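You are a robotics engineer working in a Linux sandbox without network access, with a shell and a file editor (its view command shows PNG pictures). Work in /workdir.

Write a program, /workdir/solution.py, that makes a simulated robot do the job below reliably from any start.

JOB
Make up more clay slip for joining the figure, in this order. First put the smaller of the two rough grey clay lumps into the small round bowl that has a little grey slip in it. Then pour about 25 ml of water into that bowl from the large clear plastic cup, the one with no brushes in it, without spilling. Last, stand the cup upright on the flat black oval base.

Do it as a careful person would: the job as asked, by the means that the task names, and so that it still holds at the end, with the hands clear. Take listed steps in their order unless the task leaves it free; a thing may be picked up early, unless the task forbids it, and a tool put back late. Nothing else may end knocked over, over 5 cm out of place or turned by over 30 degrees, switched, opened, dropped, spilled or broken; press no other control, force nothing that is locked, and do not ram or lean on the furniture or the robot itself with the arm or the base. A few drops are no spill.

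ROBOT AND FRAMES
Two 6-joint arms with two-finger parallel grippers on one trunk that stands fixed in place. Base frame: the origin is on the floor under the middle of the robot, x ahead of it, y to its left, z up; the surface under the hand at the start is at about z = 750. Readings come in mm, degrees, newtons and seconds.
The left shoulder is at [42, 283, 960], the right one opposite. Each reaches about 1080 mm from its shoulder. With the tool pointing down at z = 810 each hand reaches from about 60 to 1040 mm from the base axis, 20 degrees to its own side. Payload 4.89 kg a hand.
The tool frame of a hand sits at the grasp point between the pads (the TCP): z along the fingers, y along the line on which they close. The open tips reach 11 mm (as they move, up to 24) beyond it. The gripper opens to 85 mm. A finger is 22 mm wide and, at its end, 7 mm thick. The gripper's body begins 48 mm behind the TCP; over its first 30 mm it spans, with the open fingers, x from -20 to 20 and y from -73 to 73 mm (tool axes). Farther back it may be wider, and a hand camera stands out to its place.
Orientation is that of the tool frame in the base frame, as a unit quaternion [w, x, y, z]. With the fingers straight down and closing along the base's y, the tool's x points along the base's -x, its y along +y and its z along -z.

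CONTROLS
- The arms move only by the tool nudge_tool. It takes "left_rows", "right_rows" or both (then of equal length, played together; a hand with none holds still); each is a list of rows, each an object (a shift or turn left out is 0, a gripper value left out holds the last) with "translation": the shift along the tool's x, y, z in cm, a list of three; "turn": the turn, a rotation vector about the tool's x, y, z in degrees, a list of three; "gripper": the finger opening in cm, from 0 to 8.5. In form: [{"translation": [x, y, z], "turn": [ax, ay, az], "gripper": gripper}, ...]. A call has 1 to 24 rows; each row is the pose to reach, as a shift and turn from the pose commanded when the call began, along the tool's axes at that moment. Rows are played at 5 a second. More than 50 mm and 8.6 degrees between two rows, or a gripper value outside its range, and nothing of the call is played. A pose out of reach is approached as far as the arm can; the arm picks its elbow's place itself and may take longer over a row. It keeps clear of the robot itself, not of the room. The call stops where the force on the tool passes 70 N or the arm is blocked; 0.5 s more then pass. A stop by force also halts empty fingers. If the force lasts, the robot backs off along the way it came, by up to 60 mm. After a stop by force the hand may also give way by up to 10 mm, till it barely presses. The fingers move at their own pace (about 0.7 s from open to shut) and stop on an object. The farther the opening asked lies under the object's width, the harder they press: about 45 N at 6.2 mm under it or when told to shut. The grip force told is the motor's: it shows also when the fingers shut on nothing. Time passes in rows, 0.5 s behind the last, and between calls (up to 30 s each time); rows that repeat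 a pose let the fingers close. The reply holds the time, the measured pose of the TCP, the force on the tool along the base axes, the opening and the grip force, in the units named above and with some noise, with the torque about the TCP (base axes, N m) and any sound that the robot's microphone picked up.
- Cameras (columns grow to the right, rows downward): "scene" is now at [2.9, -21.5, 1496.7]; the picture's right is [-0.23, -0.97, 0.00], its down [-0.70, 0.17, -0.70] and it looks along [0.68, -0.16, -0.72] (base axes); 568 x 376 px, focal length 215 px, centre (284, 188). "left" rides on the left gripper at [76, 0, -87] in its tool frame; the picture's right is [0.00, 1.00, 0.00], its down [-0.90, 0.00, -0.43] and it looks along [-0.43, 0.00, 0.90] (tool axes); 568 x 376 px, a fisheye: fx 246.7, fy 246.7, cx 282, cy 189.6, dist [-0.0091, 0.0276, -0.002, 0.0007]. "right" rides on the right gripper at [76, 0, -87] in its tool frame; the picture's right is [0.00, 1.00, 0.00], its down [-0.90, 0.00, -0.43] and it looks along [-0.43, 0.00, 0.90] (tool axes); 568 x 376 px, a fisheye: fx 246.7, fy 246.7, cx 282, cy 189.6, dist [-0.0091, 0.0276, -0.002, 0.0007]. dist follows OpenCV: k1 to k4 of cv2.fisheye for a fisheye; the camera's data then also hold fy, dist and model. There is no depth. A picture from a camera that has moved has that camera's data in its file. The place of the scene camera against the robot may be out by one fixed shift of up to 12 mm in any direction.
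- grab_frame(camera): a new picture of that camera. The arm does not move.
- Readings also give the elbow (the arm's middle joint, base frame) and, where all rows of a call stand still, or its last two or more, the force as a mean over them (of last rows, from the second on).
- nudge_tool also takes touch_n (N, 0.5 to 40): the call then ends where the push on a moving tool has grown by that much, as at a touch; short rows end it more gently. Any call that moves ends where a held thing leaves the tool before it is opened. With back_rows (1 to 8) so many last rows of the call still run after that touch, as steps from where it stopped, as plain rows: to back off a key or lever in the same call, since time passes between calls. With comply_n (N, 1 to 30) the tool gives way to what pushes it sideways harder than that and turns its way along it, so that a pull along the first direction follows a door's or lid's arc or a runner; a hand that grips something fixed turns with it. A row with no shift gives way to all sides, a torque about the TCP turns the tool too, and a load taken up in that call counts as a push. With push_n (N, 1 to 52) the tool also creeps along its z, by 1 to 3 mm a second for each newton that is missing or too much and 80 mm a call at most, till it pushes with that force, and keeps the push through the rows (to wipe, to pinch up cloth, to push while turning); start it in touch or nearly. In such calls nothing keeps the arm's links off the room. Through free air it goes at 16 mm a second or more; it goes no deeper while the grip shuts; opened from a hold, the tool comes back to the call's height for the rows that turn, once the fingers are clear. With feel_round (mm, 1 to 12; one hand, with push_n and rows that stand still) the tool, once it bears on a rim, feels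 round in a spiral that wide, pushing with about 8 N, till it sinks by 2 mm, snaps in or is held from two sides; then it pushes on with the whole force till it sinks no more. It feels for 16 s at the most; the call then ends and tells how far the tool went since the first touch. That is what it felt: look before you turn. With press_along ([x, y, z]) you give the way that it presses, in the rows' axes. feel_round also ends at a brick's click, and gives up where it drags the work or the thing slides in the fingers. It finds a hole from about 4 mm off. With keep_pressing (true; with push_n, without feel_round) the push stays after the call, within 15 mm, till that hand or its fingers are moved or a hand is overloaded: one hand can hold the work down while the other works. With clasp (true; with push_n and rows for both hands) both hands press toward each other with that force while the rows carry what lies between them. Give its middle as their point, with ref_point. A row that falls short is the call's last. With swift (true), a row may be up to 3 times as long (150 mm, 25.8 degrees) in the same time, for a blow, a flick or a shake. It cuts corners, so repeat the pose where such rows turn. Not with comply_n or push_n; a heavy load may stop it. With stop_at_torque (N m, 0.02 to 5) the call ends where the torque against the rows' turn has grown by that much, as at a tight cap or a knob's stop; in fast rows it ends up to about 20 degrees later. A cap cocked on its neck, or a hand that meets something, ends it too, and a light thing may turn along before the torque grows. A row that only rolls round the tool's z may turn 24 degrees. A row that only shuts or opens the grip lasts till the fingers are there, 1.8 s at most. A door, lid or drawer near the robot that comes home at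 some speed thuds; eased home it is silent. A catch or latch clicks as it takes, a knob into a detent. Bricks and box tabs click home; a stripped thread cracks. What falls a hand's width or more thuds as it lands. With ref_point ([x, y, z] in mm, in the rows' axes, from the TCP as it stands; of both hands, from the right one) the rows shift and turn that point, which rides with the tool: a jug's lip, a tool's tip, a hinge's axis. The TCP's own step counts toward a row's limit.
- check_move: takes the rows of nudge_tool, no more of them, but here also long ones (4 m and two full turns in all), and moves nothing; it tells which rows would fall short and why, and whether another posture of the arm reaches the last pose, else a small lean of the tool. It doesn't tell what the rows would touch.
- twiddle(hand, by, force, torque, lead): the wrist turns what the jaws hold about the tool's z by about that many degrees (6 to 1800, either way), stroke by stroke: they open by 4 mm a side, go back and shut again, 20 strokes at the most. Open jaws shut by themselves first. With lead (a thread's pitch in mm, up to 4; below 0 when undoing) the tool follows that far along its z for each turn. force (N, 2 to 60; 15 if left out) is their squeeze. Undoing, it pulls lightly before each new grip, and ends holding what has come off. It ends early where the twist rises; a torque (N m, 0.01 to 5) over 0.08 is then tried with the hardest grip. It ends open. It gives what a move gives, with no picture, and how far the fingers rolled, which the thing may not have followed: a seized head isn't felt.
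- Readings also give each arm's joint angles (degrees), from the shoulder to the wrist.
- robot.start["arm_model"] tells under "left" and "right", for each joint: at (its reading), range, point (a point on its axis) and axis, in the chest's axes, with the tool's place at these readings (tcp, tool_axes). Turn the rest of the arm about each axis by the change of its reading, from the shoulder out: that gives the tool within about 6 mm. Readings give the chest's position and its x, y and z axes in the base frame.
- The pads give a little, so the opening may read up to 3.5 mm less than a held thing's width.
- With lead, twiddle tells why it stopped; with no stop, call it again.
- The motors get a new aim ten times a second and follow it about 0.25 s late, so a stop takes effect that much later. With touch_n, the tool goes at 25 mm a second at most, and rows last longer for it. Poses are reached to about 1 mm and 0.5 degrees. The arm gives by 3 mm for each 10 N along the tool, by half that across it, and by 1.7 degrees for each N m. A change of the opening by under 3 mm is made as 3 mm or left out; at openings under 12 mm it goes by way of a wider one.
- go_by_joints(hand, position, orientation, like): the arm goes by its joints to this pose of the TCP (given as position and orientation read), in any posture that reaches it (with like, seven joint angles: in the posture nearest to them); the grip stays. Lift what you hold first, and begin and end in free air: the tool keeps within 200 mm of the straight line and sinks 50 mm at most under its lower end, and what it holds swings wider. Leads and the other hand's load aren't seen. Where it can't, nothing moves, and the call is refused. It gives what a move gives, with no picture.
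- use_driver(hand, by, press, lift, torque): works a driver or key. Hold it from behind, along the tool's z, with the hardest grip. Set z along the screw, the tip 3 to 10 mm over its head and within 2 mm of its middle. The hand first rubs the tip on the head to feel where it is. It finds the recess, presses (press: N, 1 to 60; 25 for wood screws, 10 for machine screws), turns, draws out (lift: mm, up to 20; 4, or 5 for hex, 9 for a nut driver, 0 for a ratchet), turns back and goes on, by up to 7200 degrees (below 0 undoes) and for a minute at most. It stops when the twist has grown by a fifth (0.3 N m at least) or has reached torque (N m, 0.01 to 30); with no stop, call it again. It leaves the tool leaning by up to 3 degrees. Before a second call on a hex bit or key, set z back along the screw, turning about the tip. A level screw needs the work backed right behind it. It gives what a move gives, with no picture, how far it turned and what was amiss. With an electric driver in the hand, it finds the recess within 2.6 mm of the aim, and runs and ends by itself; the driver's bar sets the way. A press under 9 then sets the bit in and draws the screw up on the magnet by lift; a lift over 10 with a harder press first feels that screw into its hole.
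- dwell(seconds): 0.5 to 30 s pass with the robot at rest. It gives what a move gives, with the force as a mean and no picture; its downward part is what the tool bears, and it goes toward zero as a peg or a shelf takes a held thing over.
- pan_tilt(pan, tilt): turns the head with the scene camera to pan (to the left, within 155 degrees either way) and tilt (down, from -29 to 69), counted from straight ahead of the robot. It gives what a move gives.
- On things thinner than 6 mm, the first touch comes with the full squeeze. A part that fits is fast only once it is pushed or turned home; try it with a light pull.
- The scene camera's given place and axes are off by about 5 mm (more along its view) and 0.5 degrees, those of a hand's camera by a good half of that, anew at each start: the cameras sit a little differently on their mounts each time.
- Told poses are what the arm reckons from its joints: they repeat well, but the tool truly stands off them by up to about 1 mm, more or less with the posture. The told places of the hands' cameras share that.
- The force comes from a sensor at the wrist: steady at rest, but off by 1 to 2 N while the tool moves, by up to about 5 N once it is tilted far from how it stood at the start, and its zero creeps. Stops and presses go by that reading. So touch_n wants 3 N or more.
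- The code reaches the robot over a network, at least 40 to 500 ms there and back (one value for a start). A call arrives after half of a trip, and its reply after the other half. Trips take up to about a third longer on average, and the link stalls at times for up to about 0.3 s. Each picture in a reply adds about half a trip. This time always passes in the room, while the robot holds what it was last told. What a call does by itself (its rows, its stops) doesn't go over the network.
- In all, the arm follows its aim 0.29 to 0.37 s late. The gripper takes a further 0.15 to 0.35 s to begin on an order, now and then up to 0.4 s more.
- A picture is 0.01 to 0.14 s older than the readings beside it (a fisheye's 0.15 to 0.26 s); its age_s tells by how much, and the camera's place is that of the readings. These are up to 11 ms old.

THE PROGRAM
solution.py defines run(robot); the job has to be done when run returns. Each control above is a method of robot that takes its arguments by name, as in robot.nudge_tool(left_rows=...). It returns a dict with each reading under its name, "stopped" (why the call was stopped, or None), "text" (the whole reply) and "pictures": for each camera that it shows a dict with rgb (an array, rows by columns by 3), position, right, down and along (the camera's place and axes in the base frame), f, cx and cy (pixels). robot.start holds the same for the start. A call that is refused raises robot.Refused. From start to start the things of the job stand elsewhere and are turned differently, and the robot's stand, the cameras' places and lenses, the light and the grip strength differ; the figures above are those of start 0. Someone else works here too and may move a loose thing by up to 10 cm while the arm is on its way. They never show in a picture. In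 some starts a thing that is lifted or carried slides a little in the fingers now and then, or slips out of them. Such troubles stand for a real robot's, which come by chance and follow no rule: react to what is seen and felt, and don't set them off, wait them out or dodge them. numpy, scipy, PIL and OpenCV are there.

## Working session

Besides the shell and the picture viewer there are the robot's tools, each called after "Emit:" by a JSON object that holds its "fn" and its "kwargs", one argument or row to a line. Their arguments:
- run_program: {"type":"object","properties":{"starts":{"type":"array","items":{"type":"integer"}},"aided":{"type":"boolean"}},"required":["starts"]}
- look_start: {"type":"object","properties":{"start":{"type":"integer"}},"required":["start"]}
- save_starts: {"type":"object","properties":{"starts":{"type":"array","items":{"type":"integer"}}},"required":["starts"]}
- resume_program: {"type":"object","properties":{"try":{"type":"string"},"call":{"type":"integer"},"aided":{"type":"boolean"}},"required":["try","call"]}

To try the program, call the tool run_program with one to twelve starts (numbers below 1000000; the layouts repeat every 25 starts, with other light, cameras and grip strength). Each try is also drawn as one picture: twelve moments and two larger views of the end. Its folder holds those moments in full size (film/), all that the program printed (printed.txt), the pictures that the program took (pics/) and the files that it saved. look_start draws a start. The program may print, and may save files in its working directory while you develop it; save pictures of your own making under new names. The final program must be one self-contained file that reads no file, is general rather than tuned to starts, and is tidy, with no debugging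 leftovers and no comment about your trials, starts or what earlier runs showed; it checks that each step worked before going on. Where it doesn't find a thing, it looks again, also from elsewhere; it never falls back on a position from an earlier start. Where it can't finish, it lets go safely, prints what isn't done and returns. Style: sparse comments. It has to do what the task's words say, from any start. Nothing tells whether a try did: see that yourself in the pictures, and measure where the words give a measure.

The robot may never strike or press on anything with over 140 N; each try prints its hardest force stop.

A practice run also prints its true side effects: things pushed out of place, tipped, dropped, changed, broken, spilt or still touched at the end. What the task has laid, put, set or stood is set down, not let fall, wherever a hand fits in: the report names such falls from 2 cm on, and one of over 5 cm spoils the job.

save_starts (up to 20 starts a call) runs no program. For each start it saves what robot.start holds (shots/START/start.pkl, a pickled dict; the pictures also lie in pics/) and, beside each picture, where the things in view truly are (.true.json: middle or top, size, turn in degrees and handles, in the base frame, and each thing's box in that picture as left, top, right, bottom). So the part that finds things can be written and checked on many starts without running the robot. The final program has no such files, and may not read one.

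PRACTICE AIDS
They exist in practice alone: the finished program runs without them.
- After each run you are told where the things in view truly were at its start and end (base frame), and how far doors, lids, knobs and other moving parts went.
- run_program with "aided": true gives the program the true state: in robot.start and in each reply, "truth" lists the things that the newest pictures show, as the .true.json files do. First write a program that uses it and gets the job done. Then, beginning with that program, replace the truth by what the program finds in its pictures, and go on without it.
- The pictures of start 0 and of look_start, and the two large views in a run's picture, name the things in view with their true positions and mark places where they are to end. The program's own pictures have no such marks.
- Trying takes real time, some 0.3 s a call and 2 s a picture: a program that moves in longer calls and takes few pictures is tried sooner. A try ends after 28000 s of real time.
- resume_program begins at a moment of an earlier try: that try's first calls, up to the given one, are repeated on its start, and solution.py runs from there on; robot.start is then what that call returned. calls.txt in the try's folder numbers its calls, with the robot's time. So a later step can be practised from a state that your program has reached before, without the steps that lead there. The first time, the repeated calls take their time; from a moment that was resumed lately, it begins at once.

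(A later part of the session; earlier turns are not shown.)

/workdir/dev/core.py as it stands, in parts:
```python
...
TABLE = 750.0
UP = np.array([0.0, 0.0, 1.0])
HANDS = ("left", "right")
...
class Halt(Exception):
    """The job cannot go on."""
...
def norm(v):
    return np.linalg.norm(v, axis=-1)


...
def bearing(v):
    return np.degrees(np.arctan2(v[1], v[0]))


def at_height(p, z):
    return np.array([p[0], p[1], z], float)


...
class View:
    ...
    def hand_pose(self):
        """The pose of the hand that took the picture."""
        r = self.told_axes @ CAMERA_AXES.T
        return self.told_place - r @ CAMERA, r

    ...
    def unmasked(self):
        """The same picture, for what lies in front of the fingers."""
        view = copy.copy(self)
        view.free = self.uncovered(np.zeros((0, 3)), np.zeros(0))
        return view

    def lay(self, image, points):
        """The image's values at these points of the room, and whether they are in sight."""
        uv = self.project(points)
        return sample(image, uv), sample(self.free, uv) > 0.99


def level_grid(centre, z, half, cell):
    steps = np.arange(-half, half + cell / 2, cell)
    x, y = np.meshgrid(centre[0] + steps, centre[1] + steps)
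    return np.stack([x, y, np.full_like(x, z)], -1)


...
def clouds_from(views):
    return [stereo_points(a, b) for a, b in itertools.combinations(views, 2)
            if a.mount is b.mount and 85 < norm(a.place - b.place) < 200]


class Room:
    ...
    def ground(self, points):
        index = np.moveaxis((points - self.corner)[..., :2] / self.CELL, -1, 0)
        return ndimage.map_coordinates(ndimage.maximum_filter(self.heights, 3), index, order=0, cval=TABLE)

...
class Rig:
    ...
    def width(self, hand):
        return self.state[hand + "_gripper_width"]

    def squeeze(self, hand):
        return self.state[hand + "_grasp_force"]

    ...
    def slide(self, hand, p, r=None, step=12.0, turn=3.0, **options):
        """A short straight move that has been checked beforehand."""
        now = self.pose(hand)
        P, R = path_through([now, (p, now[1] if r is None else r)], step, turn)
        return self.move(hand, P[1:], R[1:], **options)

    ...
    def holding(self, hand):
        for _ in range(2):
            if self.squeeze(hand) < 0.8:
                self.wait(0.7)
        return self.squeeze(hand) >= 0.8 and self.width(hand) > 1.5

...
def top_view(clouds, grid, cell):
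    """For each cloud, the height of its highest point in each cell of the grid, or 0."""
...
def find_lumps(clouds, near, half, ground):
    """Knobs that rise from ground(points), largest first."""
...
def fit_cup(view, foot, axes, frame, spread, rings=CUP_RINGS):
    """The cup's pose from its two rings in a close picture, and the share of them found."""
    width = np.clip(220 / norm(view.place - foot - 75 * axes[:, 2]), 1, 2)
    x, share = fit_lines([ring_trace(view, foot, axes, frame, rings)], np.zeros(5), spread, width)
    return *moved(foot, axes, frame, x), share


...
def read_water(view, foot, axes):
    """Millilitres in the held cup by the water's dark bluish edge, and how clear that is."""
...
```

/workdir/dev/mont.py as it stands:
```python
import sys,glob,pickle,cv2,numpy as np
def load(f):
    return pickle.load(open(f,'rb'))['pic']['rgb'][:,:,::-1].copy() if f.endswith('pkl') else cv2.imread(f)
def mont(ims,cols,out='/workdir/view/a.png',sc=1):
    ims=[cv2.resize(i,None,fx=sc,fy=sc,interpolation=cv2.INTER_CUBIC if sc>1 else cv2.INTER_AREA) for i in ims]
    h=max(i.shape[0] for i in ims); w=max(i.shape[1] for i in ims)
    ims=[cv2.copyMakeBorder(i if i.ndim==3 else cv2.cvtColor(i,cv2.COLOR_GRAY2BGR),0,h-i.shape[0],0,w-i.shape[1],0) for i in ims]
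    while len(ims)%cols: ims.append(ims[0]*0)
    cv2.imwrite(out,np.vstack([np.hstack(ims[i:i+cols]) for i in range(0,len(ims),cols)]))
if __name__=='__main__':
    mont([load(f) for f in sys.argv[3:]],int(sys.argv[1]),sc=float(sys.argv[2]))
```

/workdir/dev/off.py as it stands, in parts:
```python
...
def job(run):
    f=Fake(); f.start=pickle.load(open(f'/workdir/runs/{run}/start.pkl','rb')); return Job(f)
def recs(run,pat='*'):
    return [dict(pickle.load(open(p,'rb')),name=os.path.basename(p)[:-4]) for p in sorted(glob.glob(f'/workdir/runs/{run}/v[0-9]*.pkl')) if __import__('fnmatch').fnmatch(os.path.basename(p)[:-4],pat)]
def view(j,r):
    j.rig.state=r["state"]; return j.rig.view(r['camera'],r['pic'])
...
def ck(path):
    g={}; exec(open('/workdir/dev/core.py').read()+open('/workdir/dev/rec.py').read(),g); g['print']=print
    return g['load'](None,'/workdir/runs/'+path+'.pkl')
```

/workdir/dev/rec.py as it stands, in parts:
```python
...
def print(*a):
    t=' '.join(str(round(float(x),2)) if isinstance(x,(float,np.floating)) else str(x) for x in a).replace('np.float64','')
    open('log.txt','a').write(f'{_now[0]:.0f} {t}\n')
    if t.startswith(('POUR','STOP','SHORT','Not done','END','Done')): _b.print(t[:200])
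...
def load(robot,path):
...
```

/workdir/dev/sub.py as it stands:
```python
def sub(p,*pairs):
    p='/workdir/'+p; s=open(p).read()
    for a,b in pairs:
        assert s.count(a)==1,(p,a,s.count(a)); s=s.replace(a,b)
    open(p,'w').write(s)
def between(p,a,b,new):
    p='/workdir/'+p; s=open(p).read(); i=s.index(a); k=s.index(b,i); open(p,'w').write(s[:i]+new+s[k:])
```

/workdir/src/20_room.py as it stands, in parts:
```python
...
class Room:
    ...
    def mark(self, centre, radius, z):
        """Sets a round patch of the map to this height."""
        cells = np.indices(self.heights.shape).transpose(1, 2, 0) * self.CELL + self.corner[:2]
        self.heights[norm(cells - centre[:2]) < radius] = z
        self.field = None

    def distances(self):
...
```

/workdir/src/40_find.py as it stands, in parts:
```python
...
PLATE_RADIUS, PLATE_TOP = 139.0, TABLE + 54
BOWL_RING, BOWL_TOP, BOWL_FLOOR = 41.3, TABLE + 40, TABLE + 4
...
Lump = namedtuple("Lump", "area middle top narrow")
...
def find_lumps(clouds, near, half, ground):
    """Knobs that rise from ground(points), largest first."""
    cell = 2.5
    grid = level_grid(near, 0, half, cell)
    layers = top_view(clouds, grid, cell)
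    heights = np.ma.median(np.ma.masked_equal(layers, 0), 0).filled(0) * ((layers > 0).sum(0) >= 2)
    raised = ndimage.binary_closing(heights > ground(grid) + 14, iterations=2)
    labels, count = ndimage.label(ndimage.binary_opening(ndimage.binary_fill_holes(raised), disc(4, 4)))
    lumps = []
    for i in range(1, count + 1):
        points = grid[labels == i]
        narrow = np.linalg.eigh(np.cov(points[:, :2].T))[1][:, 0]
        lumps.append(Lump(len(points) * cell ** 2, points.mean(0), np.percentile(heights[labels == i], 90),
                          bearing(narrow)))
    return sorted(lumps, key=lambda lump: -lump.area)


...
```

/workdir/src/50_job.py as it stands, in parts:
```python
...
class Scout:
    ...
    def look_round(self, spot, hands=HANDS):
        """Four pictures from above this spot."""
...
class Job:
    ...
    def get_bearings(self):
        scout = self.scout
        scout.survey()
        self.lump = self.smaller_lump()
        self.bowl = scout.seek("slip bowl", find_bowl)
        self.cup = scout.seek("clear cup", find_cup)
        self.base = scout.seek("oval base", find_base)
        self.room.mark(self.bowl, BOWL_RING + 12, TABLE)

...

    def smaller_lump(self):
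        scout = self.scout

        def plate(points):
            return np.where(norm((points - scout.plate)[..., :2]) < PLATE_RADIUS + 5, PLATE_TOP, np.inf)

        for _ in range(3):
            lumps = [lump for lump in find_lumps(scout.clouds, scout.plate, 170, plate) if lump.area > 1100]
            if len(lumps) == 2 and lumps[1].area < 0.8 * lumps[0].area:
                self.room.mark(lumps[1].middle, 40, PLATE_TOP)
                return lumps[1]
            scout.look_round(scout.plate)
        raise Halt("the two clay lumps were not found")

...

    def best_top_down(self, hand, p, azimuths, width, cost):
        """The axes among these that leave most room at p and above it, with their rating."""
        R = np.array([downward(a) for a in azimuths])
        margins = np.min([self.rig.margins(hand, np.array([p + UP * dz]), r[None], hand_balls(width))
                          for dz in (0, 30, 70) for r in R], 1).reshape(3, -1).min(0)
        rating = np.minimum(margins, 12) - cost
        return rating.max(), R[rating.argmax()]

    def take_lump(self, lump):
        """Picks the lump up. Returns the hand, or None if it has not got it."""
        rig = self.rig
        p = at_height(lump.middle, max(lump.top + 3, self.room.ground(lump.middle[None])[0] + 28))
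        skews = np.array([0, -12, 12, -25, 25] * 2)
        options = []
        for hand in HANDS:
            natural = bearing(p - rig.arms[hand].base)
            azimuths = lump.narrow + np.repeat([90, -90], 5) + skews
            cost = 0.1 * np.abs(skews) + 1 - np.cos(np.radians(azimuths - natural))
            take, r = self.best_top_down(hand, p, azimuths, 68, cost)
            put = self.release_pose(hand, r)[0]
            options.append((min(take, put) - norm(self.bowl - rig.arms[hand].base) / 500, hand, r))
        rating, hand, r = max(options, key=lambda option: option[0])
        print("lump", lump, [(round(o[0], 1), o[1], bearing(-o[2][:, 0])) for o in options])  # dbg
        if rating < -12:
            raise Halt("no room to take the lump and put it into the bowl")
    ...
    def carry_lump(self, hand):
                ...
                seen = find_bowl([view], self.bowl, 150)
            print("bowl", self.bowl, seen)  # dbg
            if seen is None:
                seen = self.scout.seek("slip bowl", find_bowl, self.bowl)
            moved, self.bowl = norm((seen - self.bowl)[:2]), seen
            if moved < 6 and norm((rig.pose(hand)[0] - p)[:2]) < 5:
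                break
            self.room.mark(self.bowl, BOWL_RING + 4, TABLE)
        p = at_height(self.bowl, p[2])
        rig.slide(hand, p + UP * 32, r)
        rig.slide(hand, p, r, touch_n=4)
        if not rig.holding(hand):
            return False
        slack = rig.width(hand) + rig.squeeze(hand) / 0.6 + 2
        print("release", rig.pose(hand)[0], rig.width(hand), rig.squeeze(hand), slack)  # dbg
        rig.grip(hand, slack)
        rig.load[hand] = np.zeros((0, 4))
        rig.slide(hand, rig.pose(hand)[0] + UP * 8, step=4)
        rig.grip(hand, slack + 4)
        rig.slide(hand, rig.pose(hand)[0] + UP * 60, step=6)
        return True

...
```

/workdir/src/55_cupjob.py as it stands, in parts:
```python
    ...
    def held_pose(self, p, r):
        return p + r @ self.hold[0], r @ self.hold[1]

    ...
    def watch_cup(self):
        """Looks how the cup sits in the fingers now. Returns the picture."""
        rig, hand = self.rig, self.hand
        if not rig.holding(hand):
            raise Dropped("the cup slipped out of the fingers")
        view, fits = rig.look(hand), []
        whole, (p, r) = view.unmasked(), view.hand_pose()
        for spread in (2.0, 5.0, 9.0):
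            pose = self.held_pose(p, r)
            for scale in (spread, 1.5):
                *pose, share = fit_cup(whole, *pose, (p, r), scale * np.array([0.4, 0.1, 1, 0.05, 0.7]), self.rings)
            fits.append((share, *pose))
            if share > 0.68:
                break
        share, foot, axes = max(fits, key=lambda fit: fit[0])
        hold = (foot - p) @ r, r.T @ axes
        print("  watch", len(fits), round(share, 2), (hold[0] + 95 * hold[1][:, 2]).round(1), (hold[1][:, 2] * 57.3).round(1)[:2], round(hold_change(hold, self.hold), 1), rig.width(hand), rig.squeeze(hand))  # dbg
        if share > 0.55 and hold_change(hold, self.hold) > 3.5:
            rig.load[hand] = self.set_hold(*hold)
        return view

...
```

View /workdir/view/a.png

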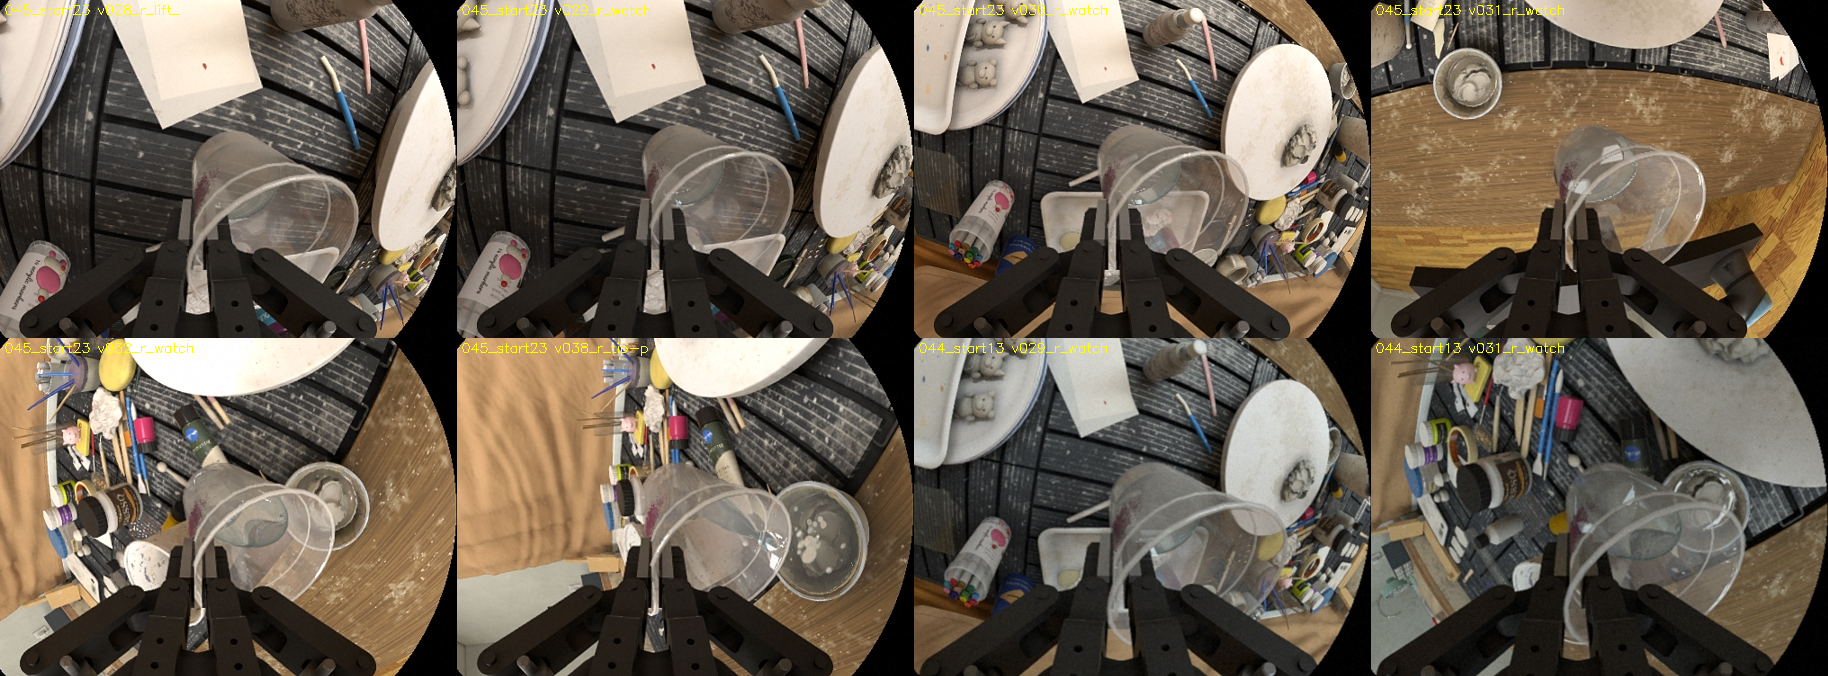

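```bash
cd /workdir; cat runs/04[34]*/log.txt | grep watch | awk '{print $3, int($4*50)/50}' | sort | uniq -c | tr '\n' ';'; echo; cat > dev/t37.py <<'EOF'
from off import *
ims=[]
for run,truth in (('045_start0',[708,198]),('045_start3',[583,-9]),('045_start20',[694,-23]),('045_start4',[725,85]),('045_start1',[692,-103])):
    j=ck(run+'/ck_a'); R=recs(run,'*snap-look_round')
    j0=job(run)
    for h in HANDS: j0.rig.mounts[h][:]=j.rig.mounts[h]
    V=[view(j0,r) for r in R[:4]]; clouds=clouds_from(V); t=np.array([*truth,0.])
    pickle.dump((clouds,truth),open(f'/tmp/cl_{run}.pkl','wb'))
    grid=level_grid(t,0,160,2.5); L=top_view(clouds,grid,2.5); H=np.ma.median(np.ma.masked_equal(L,0),0).filled(0)*((L>0).sum(0)>=2)
    G=j.room.ground(grid)
    c=lambda H:cv2.resize(cv2.applyColorMap(np.clip((H-740)*2.3,0,255).astype(np.uint8),cv2.COLORMAP_TURBO).transpose(1,0,2)[::-1,::-1],(320,320),interpolation=0)
    g=level_grid(t,790,160,1).transpose(1,0,2)[::-1,::-1][:320,:320]
    ims.append(np.vstack([c(H),c(G),V[2].lay(V[2].rgb,g)[0][...,::-1]]))
    print(run,len(clouds),[(round(l.area),l.middle[:2].round(),round(l.top)) for l in find_lumps(clouds,t,190,j.room.ground)])
cv2.imwrite('/workdir/view/a.png',np.hstack(ims))
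EOF
cd dev; python3 t37.py
```

```text
      6 1 0.68;      6 1 0.7;     16 1 0.72;     26 1 0.74;     32 1 0.76;     48 1 0.78;     47 1 0.8;     45 1 0.82;     18 1 0.84;      1 1 0.86;      1 3 0.64;      3 3 0.68;
045_start0 6 [(8519, array([697., 261.]), 831)]
045_start3 6 [(1106, array([579.,  -2.]), 773)]
045_start20 6 [(525, array([684.,  -7.]), 834)]
045_start4 6 [(6556, array([694., 226.]), 790), (1400, array([720.,  84.]), 834)]
045_start1 6 [(1519, array([ 694., -103.]), 834)]
```

View /workdir/view/a.png

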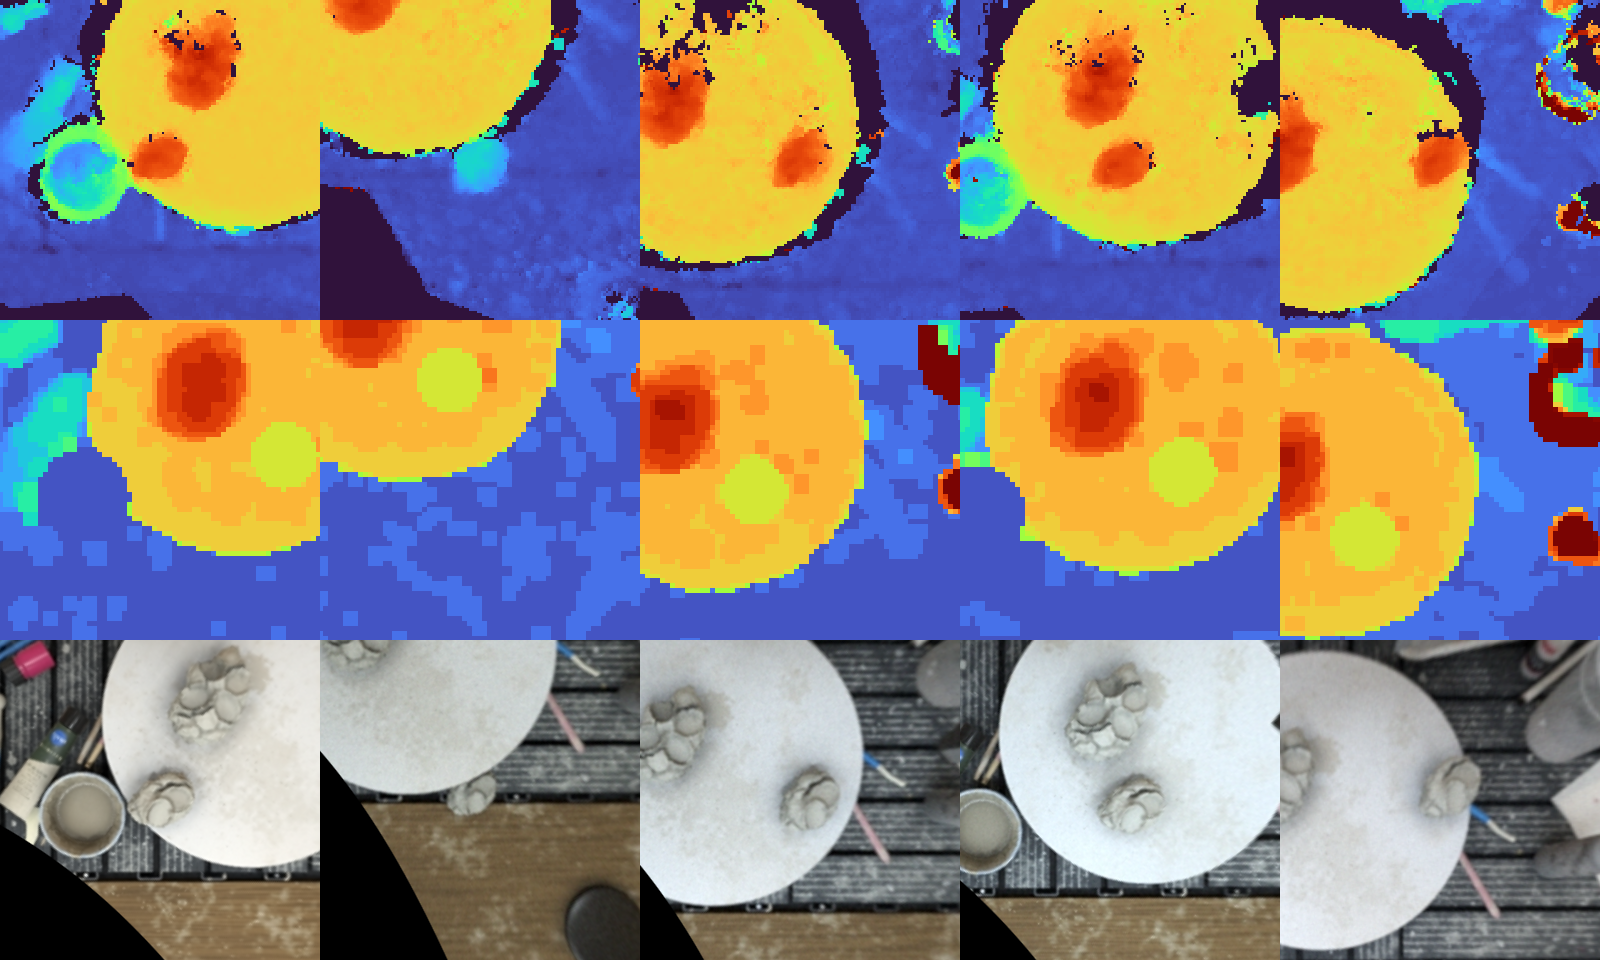

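```bash
cd /workdir/dev && python3 - <<'EOF'
from sub import *
sub('src/20_room.py',
('''        """Sets a round patch of the map to this height."""
        cells = np.indices(self.heights.shape).transpose(1, 2, 0) * self.CELL + self.corner[:2]
        self.heights[norm(cells - centre[:2]) < radius] = z
        self.field = None
''','''        """Sets a round patch of the map to this height, or to those of an earlier map."""
        cells = np.indices(self.heights.shape).transpose(1, 2, 0) * self.CELL + self.corner[:2]
        self.heights, self.field = np.where(norm(cells - centre[:2]) < radius, z, self.heights), None
'''))
between('src/50_job.py','    def smaller_lump','    def best_top_down','''    def on_plate(self, points):
        return norm((points - self.scout.plate)[..., :2]) < PLATE_RADIUS + 5

    def find_both_lumps(self):
        """The big lump and the small one."""
        scout = self.scout
        for _ in range(3):
            lumps = find_lumps(scout.clouds, scout.plate, 170, lambda p: np.where(self.on_plate(p), PLATE_TOP, np.inf))
            if len(lumps) == 2 and lumps[1].area < 0.8 * lumps[0].area:
                self.room.mark(lumps[1].middle, 40, PLATE_TOP)
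                return lumps
            scout.look_round(scout.plate)
        raise Halt("the two clay lumps were not found")

    def find_lump_again(self, near):
        """The small lump is the knob of its size on the turntable, or where the table was bare."""
        before = copy.copy(self.room)

        def ground(points):
            bare = (before.ground(points) < TABLE + 14) & (norm((points - self.bowl)[..., :2]) > BOWL_RING + 8)
            return np.where(self.on_plate(points), PLATE_TOP, np.where(bare, TABLE - 6, np.inf))

        for shift in (0, 0, -90, 90):
            self.scout.look_round(near + shift * self.scout.outward)
            lumps = [lump for lump in find_lumps(self.scout.clouds, near, 190, ground)
                     if 0.5 < lump.area / self.lump.area < 1.4 and norm(lump.middle - self.big_lump.middle) > 35]
            print("again", lumps)  # dbg
            if lumps:
                lump = min(lumps, key=lambda lump: abs(lump.area - self.lump.area))
                self.room.mark(lump.middle, 48, before.heights)
                return lump
        raise Halt("the small lump was not found again")

''')
sub('src/50_job.py',
("self.lump = self.smaller_lump()","self.big_lump, self.lump = self.find_both_lumps()"),
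("p = at_height(lump.middle, max(lump.top + 3, self.room.ground(lump.middle[None])[0] + 28))","p = at_height(lump.middle, max(lump.top + 3, (PLATE_TOP if self.on_plate(lump.middle) else TABLE) + 28))"),
("skews = np.array([0, -12, 12, -25, 25] * 2)","skews = np.array([0, -12, 12, -25, 25, -40, 40] * 2)"),
("np.repeat([90, -90], 5)","np.repeat([90, -90], 7)"),
('''        p = at_height(self.bowl, p[2])
        rig.slide(hand, p + UP * 32, r)
        rig.slide(hand, p, r, touch_n=4)
        if not rig.holding(hand):
            return False
        slack = rig.width(hand) + rig.squeeze(hand) / 0.6 + 2
''','''        # The bowl narrows downward, so the wider the fingers have to open, the higher they stay.
        slack = rig.width(hand) + rig.squeeze(hand) / 0.6 + 2
        p = at_height(self.bowl, p[2] + np.clip(2 * (slack - 48), 0, 16))
        rig.slide(hand, p + UP * 32, r)
        rig.slide(hand, p, r, touch_n=4)
        if not rig.holding(hand):
            return False
'''))
sub('src/40_find.py',
('''        lumps.append(Lump(len(points) * cell ** 2, points.mean(0), np.percentile(heights[labels == i], 90),
                          bearing(narrow)))
    return sorted(lumps, key=lambda lump: -lump.area)''','''        lump = Lump(len(points) * cell ** 2, points.mean(0), np.percentile(heights[labels == i], 90), bearing(narrow))
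        if lump.area > 1100 and lump.top > ground(points).min() + 21:
            lumps.append(lump)
    return sorted(lumps, key=lambda lump: -lump.area)'''),
('"""Knobs that rise from ground(points), largest first."""','"""Knobs of some size that rise from ground(points), largest first."""'))
sub('src/55_cupjob.py',
('''        for spread in (2.0, 5.0, 9.0):
            pose = self.held_pose(p, r)
''','''        for down, spread in ((0, 2), (0, 5), (10, 5), (20, 5), (5, 9), (17, 9)):
            pose = self.held_pose(p + down * r[:, 2], r)
'''))
EOF
bash build.sh dev/rec.py; cat > t38.py <<'EOF'
from off import *
for run in ('045_start0','045_start3','045_start20','045_start4','045_start1'):
    j=ck(run+'/ck_a'); clouds,truth=pickle.load(open(f'/tmp/cl_{run}.pkl','rb'))
    j.lump=Lump(2350,0,0,0); j.big_lump=Lump(0,at_height(j.scout.plate+[16,42,0],0),0,0); j.scout.clouds=clouds; j.scout.look_round=lambda *a:0
    print(run,truth); j.find_lump_again(np.array([*truth,0.])+[20,20,0])
run='045_start23'; j=ck(run+'/ck_c'); j.hold=j.seat
for r in recs(run,'*watch*')[:7]:
    v=view(j,r); j.rig.look=lambda h:v; j.rig.holding=lambda h:True; j.watch_cup()
    if 'v03' in r['name']: print(read_water(v.unmasked(),*j.held_pose(*v.hand_pose())))
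for d in sorted(glob.glob('/workdir/runs/04[34]*')):
    run=d[14:]; j=ck(run+'/ck_c'); out=[]
    for r in recs(run,'*reach_cup*'):
        v=view(j,r).unmasked(); foot=at_height(j.cup,TABLE); foot=fit_cup(v,foot,np.eye(3),(foot,np.eye(3)),[3,3,.3,.05,.05])[0]
        out.append(np.round(read_water(v,foot,np.eye(3)),2))
    print(run,*out,__import__('re').findall(r'full (\S+)',open(d+'/log.txt').read())[:1])
EOF
python3 t38.py 2>&1 | sed 's/np.float64//g' | cut -c1-200
```

```text
045_start0 [708, 198]
again [Lump(area=2131.25, middle=array([711.09, 198.46,   0.  ]), top=(833.1564331054688), narrow=(-157.94702665809677))]
045_start3 [583, -9]
again [Lump(area=2125.0, middle=array([576.75, -10.1 ,   0.  ]), top=(773.0999053955078), narrow=(-145.2987259498929))]
045_start20 [694, -23]
again [Lump(area=2731.25, middle=array([696.35, -23.92,   0.  ]), top=(833.0408996582031), narrow=(-127.45731616708791))]
045_start4 [725, 85]
again [Lump(area=2325.0, middle=array([720.52,  83.7 ,   0.  ]), top=(833.1388488769531), narrow=(-149.24195551934602))]
045_start1 [692, -103]
again [Lump(area=1918.75, middle=array([691.67, -98.03,   0.  ]), top=(833.5519836425781), narrow=(-129.9798848973592))]
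  watch 4 0.76 [-1.1 41.3 24.5] [-0.7  8.8] 28.9 85.2 0.0
  watch 2 0.7 [-2.  41.  25.6] [-0.3  9.5] 2.3 85.2 0.0
((89.38604010534083), (0.5693109376089913))
  watch 2 0.72 [-1.1 40.9 24.4] [-0.4 10.1] 2.6 85.2 0.1
((92.41672086566572), (0.5776318770188552))
  watch 1 0.7 [-1.  41.2 24.5] [-0.7  9.1] 0.7 85.2 0.1
((91.71869426892201), (0.5900959726107322))
  watch 1 0.68 [-1.2 41.1 24.8] [-0.6  9.2] 0.9 85.2 0.1
((91.0860992691723), (0.6159051151598914))
  watch 1 0.7 [-1.2 41.1 24.6] [-0.6  9.2] 0.9 85.2 0.1
((73.24407883057306), (0.27691700584010076))
  watch 1 0.69 [-1.  41.1 24.4] [-0.8  9.2] 0.9 85.2 0.0
((74.08857622144536), (0.24869684587445176))
043_start10 [103.68   0.57] [105.65   0.57] [109.98   0.33] ['102.9']
043_start12 [101.58   0.58] [104.15   0.62] [103.76   0.4 ] ['99.8']
043_start27 [102.24   0.61] [102.79   0.62] [106.93   0.38] ['99.9']
043_start31 [112.96   0.65] [115.85   0.61] [116.02   0.41] ['111.4']
043_start8 [120.38   0.59] [121.95   0.67] [126.72   0.45] ['119.5']
043_start9 [87.59  0.54] [89.08  0.5 ] [88.35  0.39] ['84.5']
044_start13 [92.06  0.53] [92.79  0.61] [92.2   0.45] ['87.0']
044_start15 [104.26   0.6 ] [105.89   0.65] [105.47   0.38] ['101.8']
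044_start16 [102.21   0.61] [104.72   0.6 ] [103.02   0.4 ] ['101.2']
044_start17 [96.09  0.53] [94.74  0.57] [95.76  0.38] ['90.3']
044_start18 [94.89  0.54] [94.01  0.54] [96.63  0.38] ['93.9']
044_start19 [116.41   0.59] [120.55   0.61] [121.12   0.38] ['116.0']
044_start21 [87.4  0.6] [87.41  0.62] [85.84  0.43] ['83.5']
044_start22 [108.07   0.58] [110.88   0.62] [112.25   0.46] ['106.8']
044_start23 [93.8   0.65] [95.24  0.63] [97.48  0.42] []
044_start24 [95.28  0.53] [99.1   0.57] [99.94  0.38] ['93.7']
```

```bash
cd /workdir; wc -l src/*.py; ls dev runs | head -150
```

```text
  179 src/10_base.py
  184 src/20_room.py
  256 src/30_arm.py
  227 src/40_find.py
  117 src/45_cup.py
  273 src/50_job.py
  361 src/55_cupjob.py
 1597 total
dev:
amount.txt
bare.py
base.py
build.sh
core.py
core_old.py
crop.py
e1.py
e10.py
e11.py
e12.py
e2.py
e3.py
e4.py
e5.py
e6.py
e7.py
e8.py
e9.py
geo.py
kin.py
lock
m_011_start11.pkl
m_011_start2.pkl
modes.txt
mont.py
off.py
pk.py
rec.py
side_version
sub.py
t1.py
t10.py
t11.py
t12.py
t13.py
t14.py
t15.py
t16.py
t17.py
t18.py
t19.py
t2.py
t20.py
t21.py
t22.py
t23.py
t24.py
t25.py
t26.py
t27.py
t28.py
t29.py
t3.py
t30.py
t31.py
t32.py
t33.py
t34.py
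t35.py
t36.py
t37.py
t38.py
t4.py
t5.py
t6.py
t7.py
t8.py
t9.py
tab.py

runs:
003_start2
004_start2
005_start2
006_start2
007_start2
008_start2
009_start0
009_start1
009_start11
009_start14
010_start11
010_start14
010_start2
010_start20
011_start11
011_start2
012_start11
013_start0
014_start11
014_start2
015_start2
016_start2
017_start2
018_start2
019_start2
020_start2
021_start2
022_start2
023_start0
023_start11
024_start0
025_start0
026_start0
027_start0
028_start0
029_start1
029_start2
029_start3
029_start4
029_start5
029_start6
030_start2
031_start0
032_start5
033_start0
034_start0
035_start11
035_start14
035_start2
035_start5
035_start6
035_start7
036_start7
037_start7
038_start14
039_start5
040_start5
041_start5
042_start7
043_start10
043_start12
043_start27
043_start31
043_start8
043_start9
044_start13
044_start15
044_start16
044_start17
044_start18
044_start19
044_start21
044_start22
044_start23
044_start24
045_start0
045_start1
```

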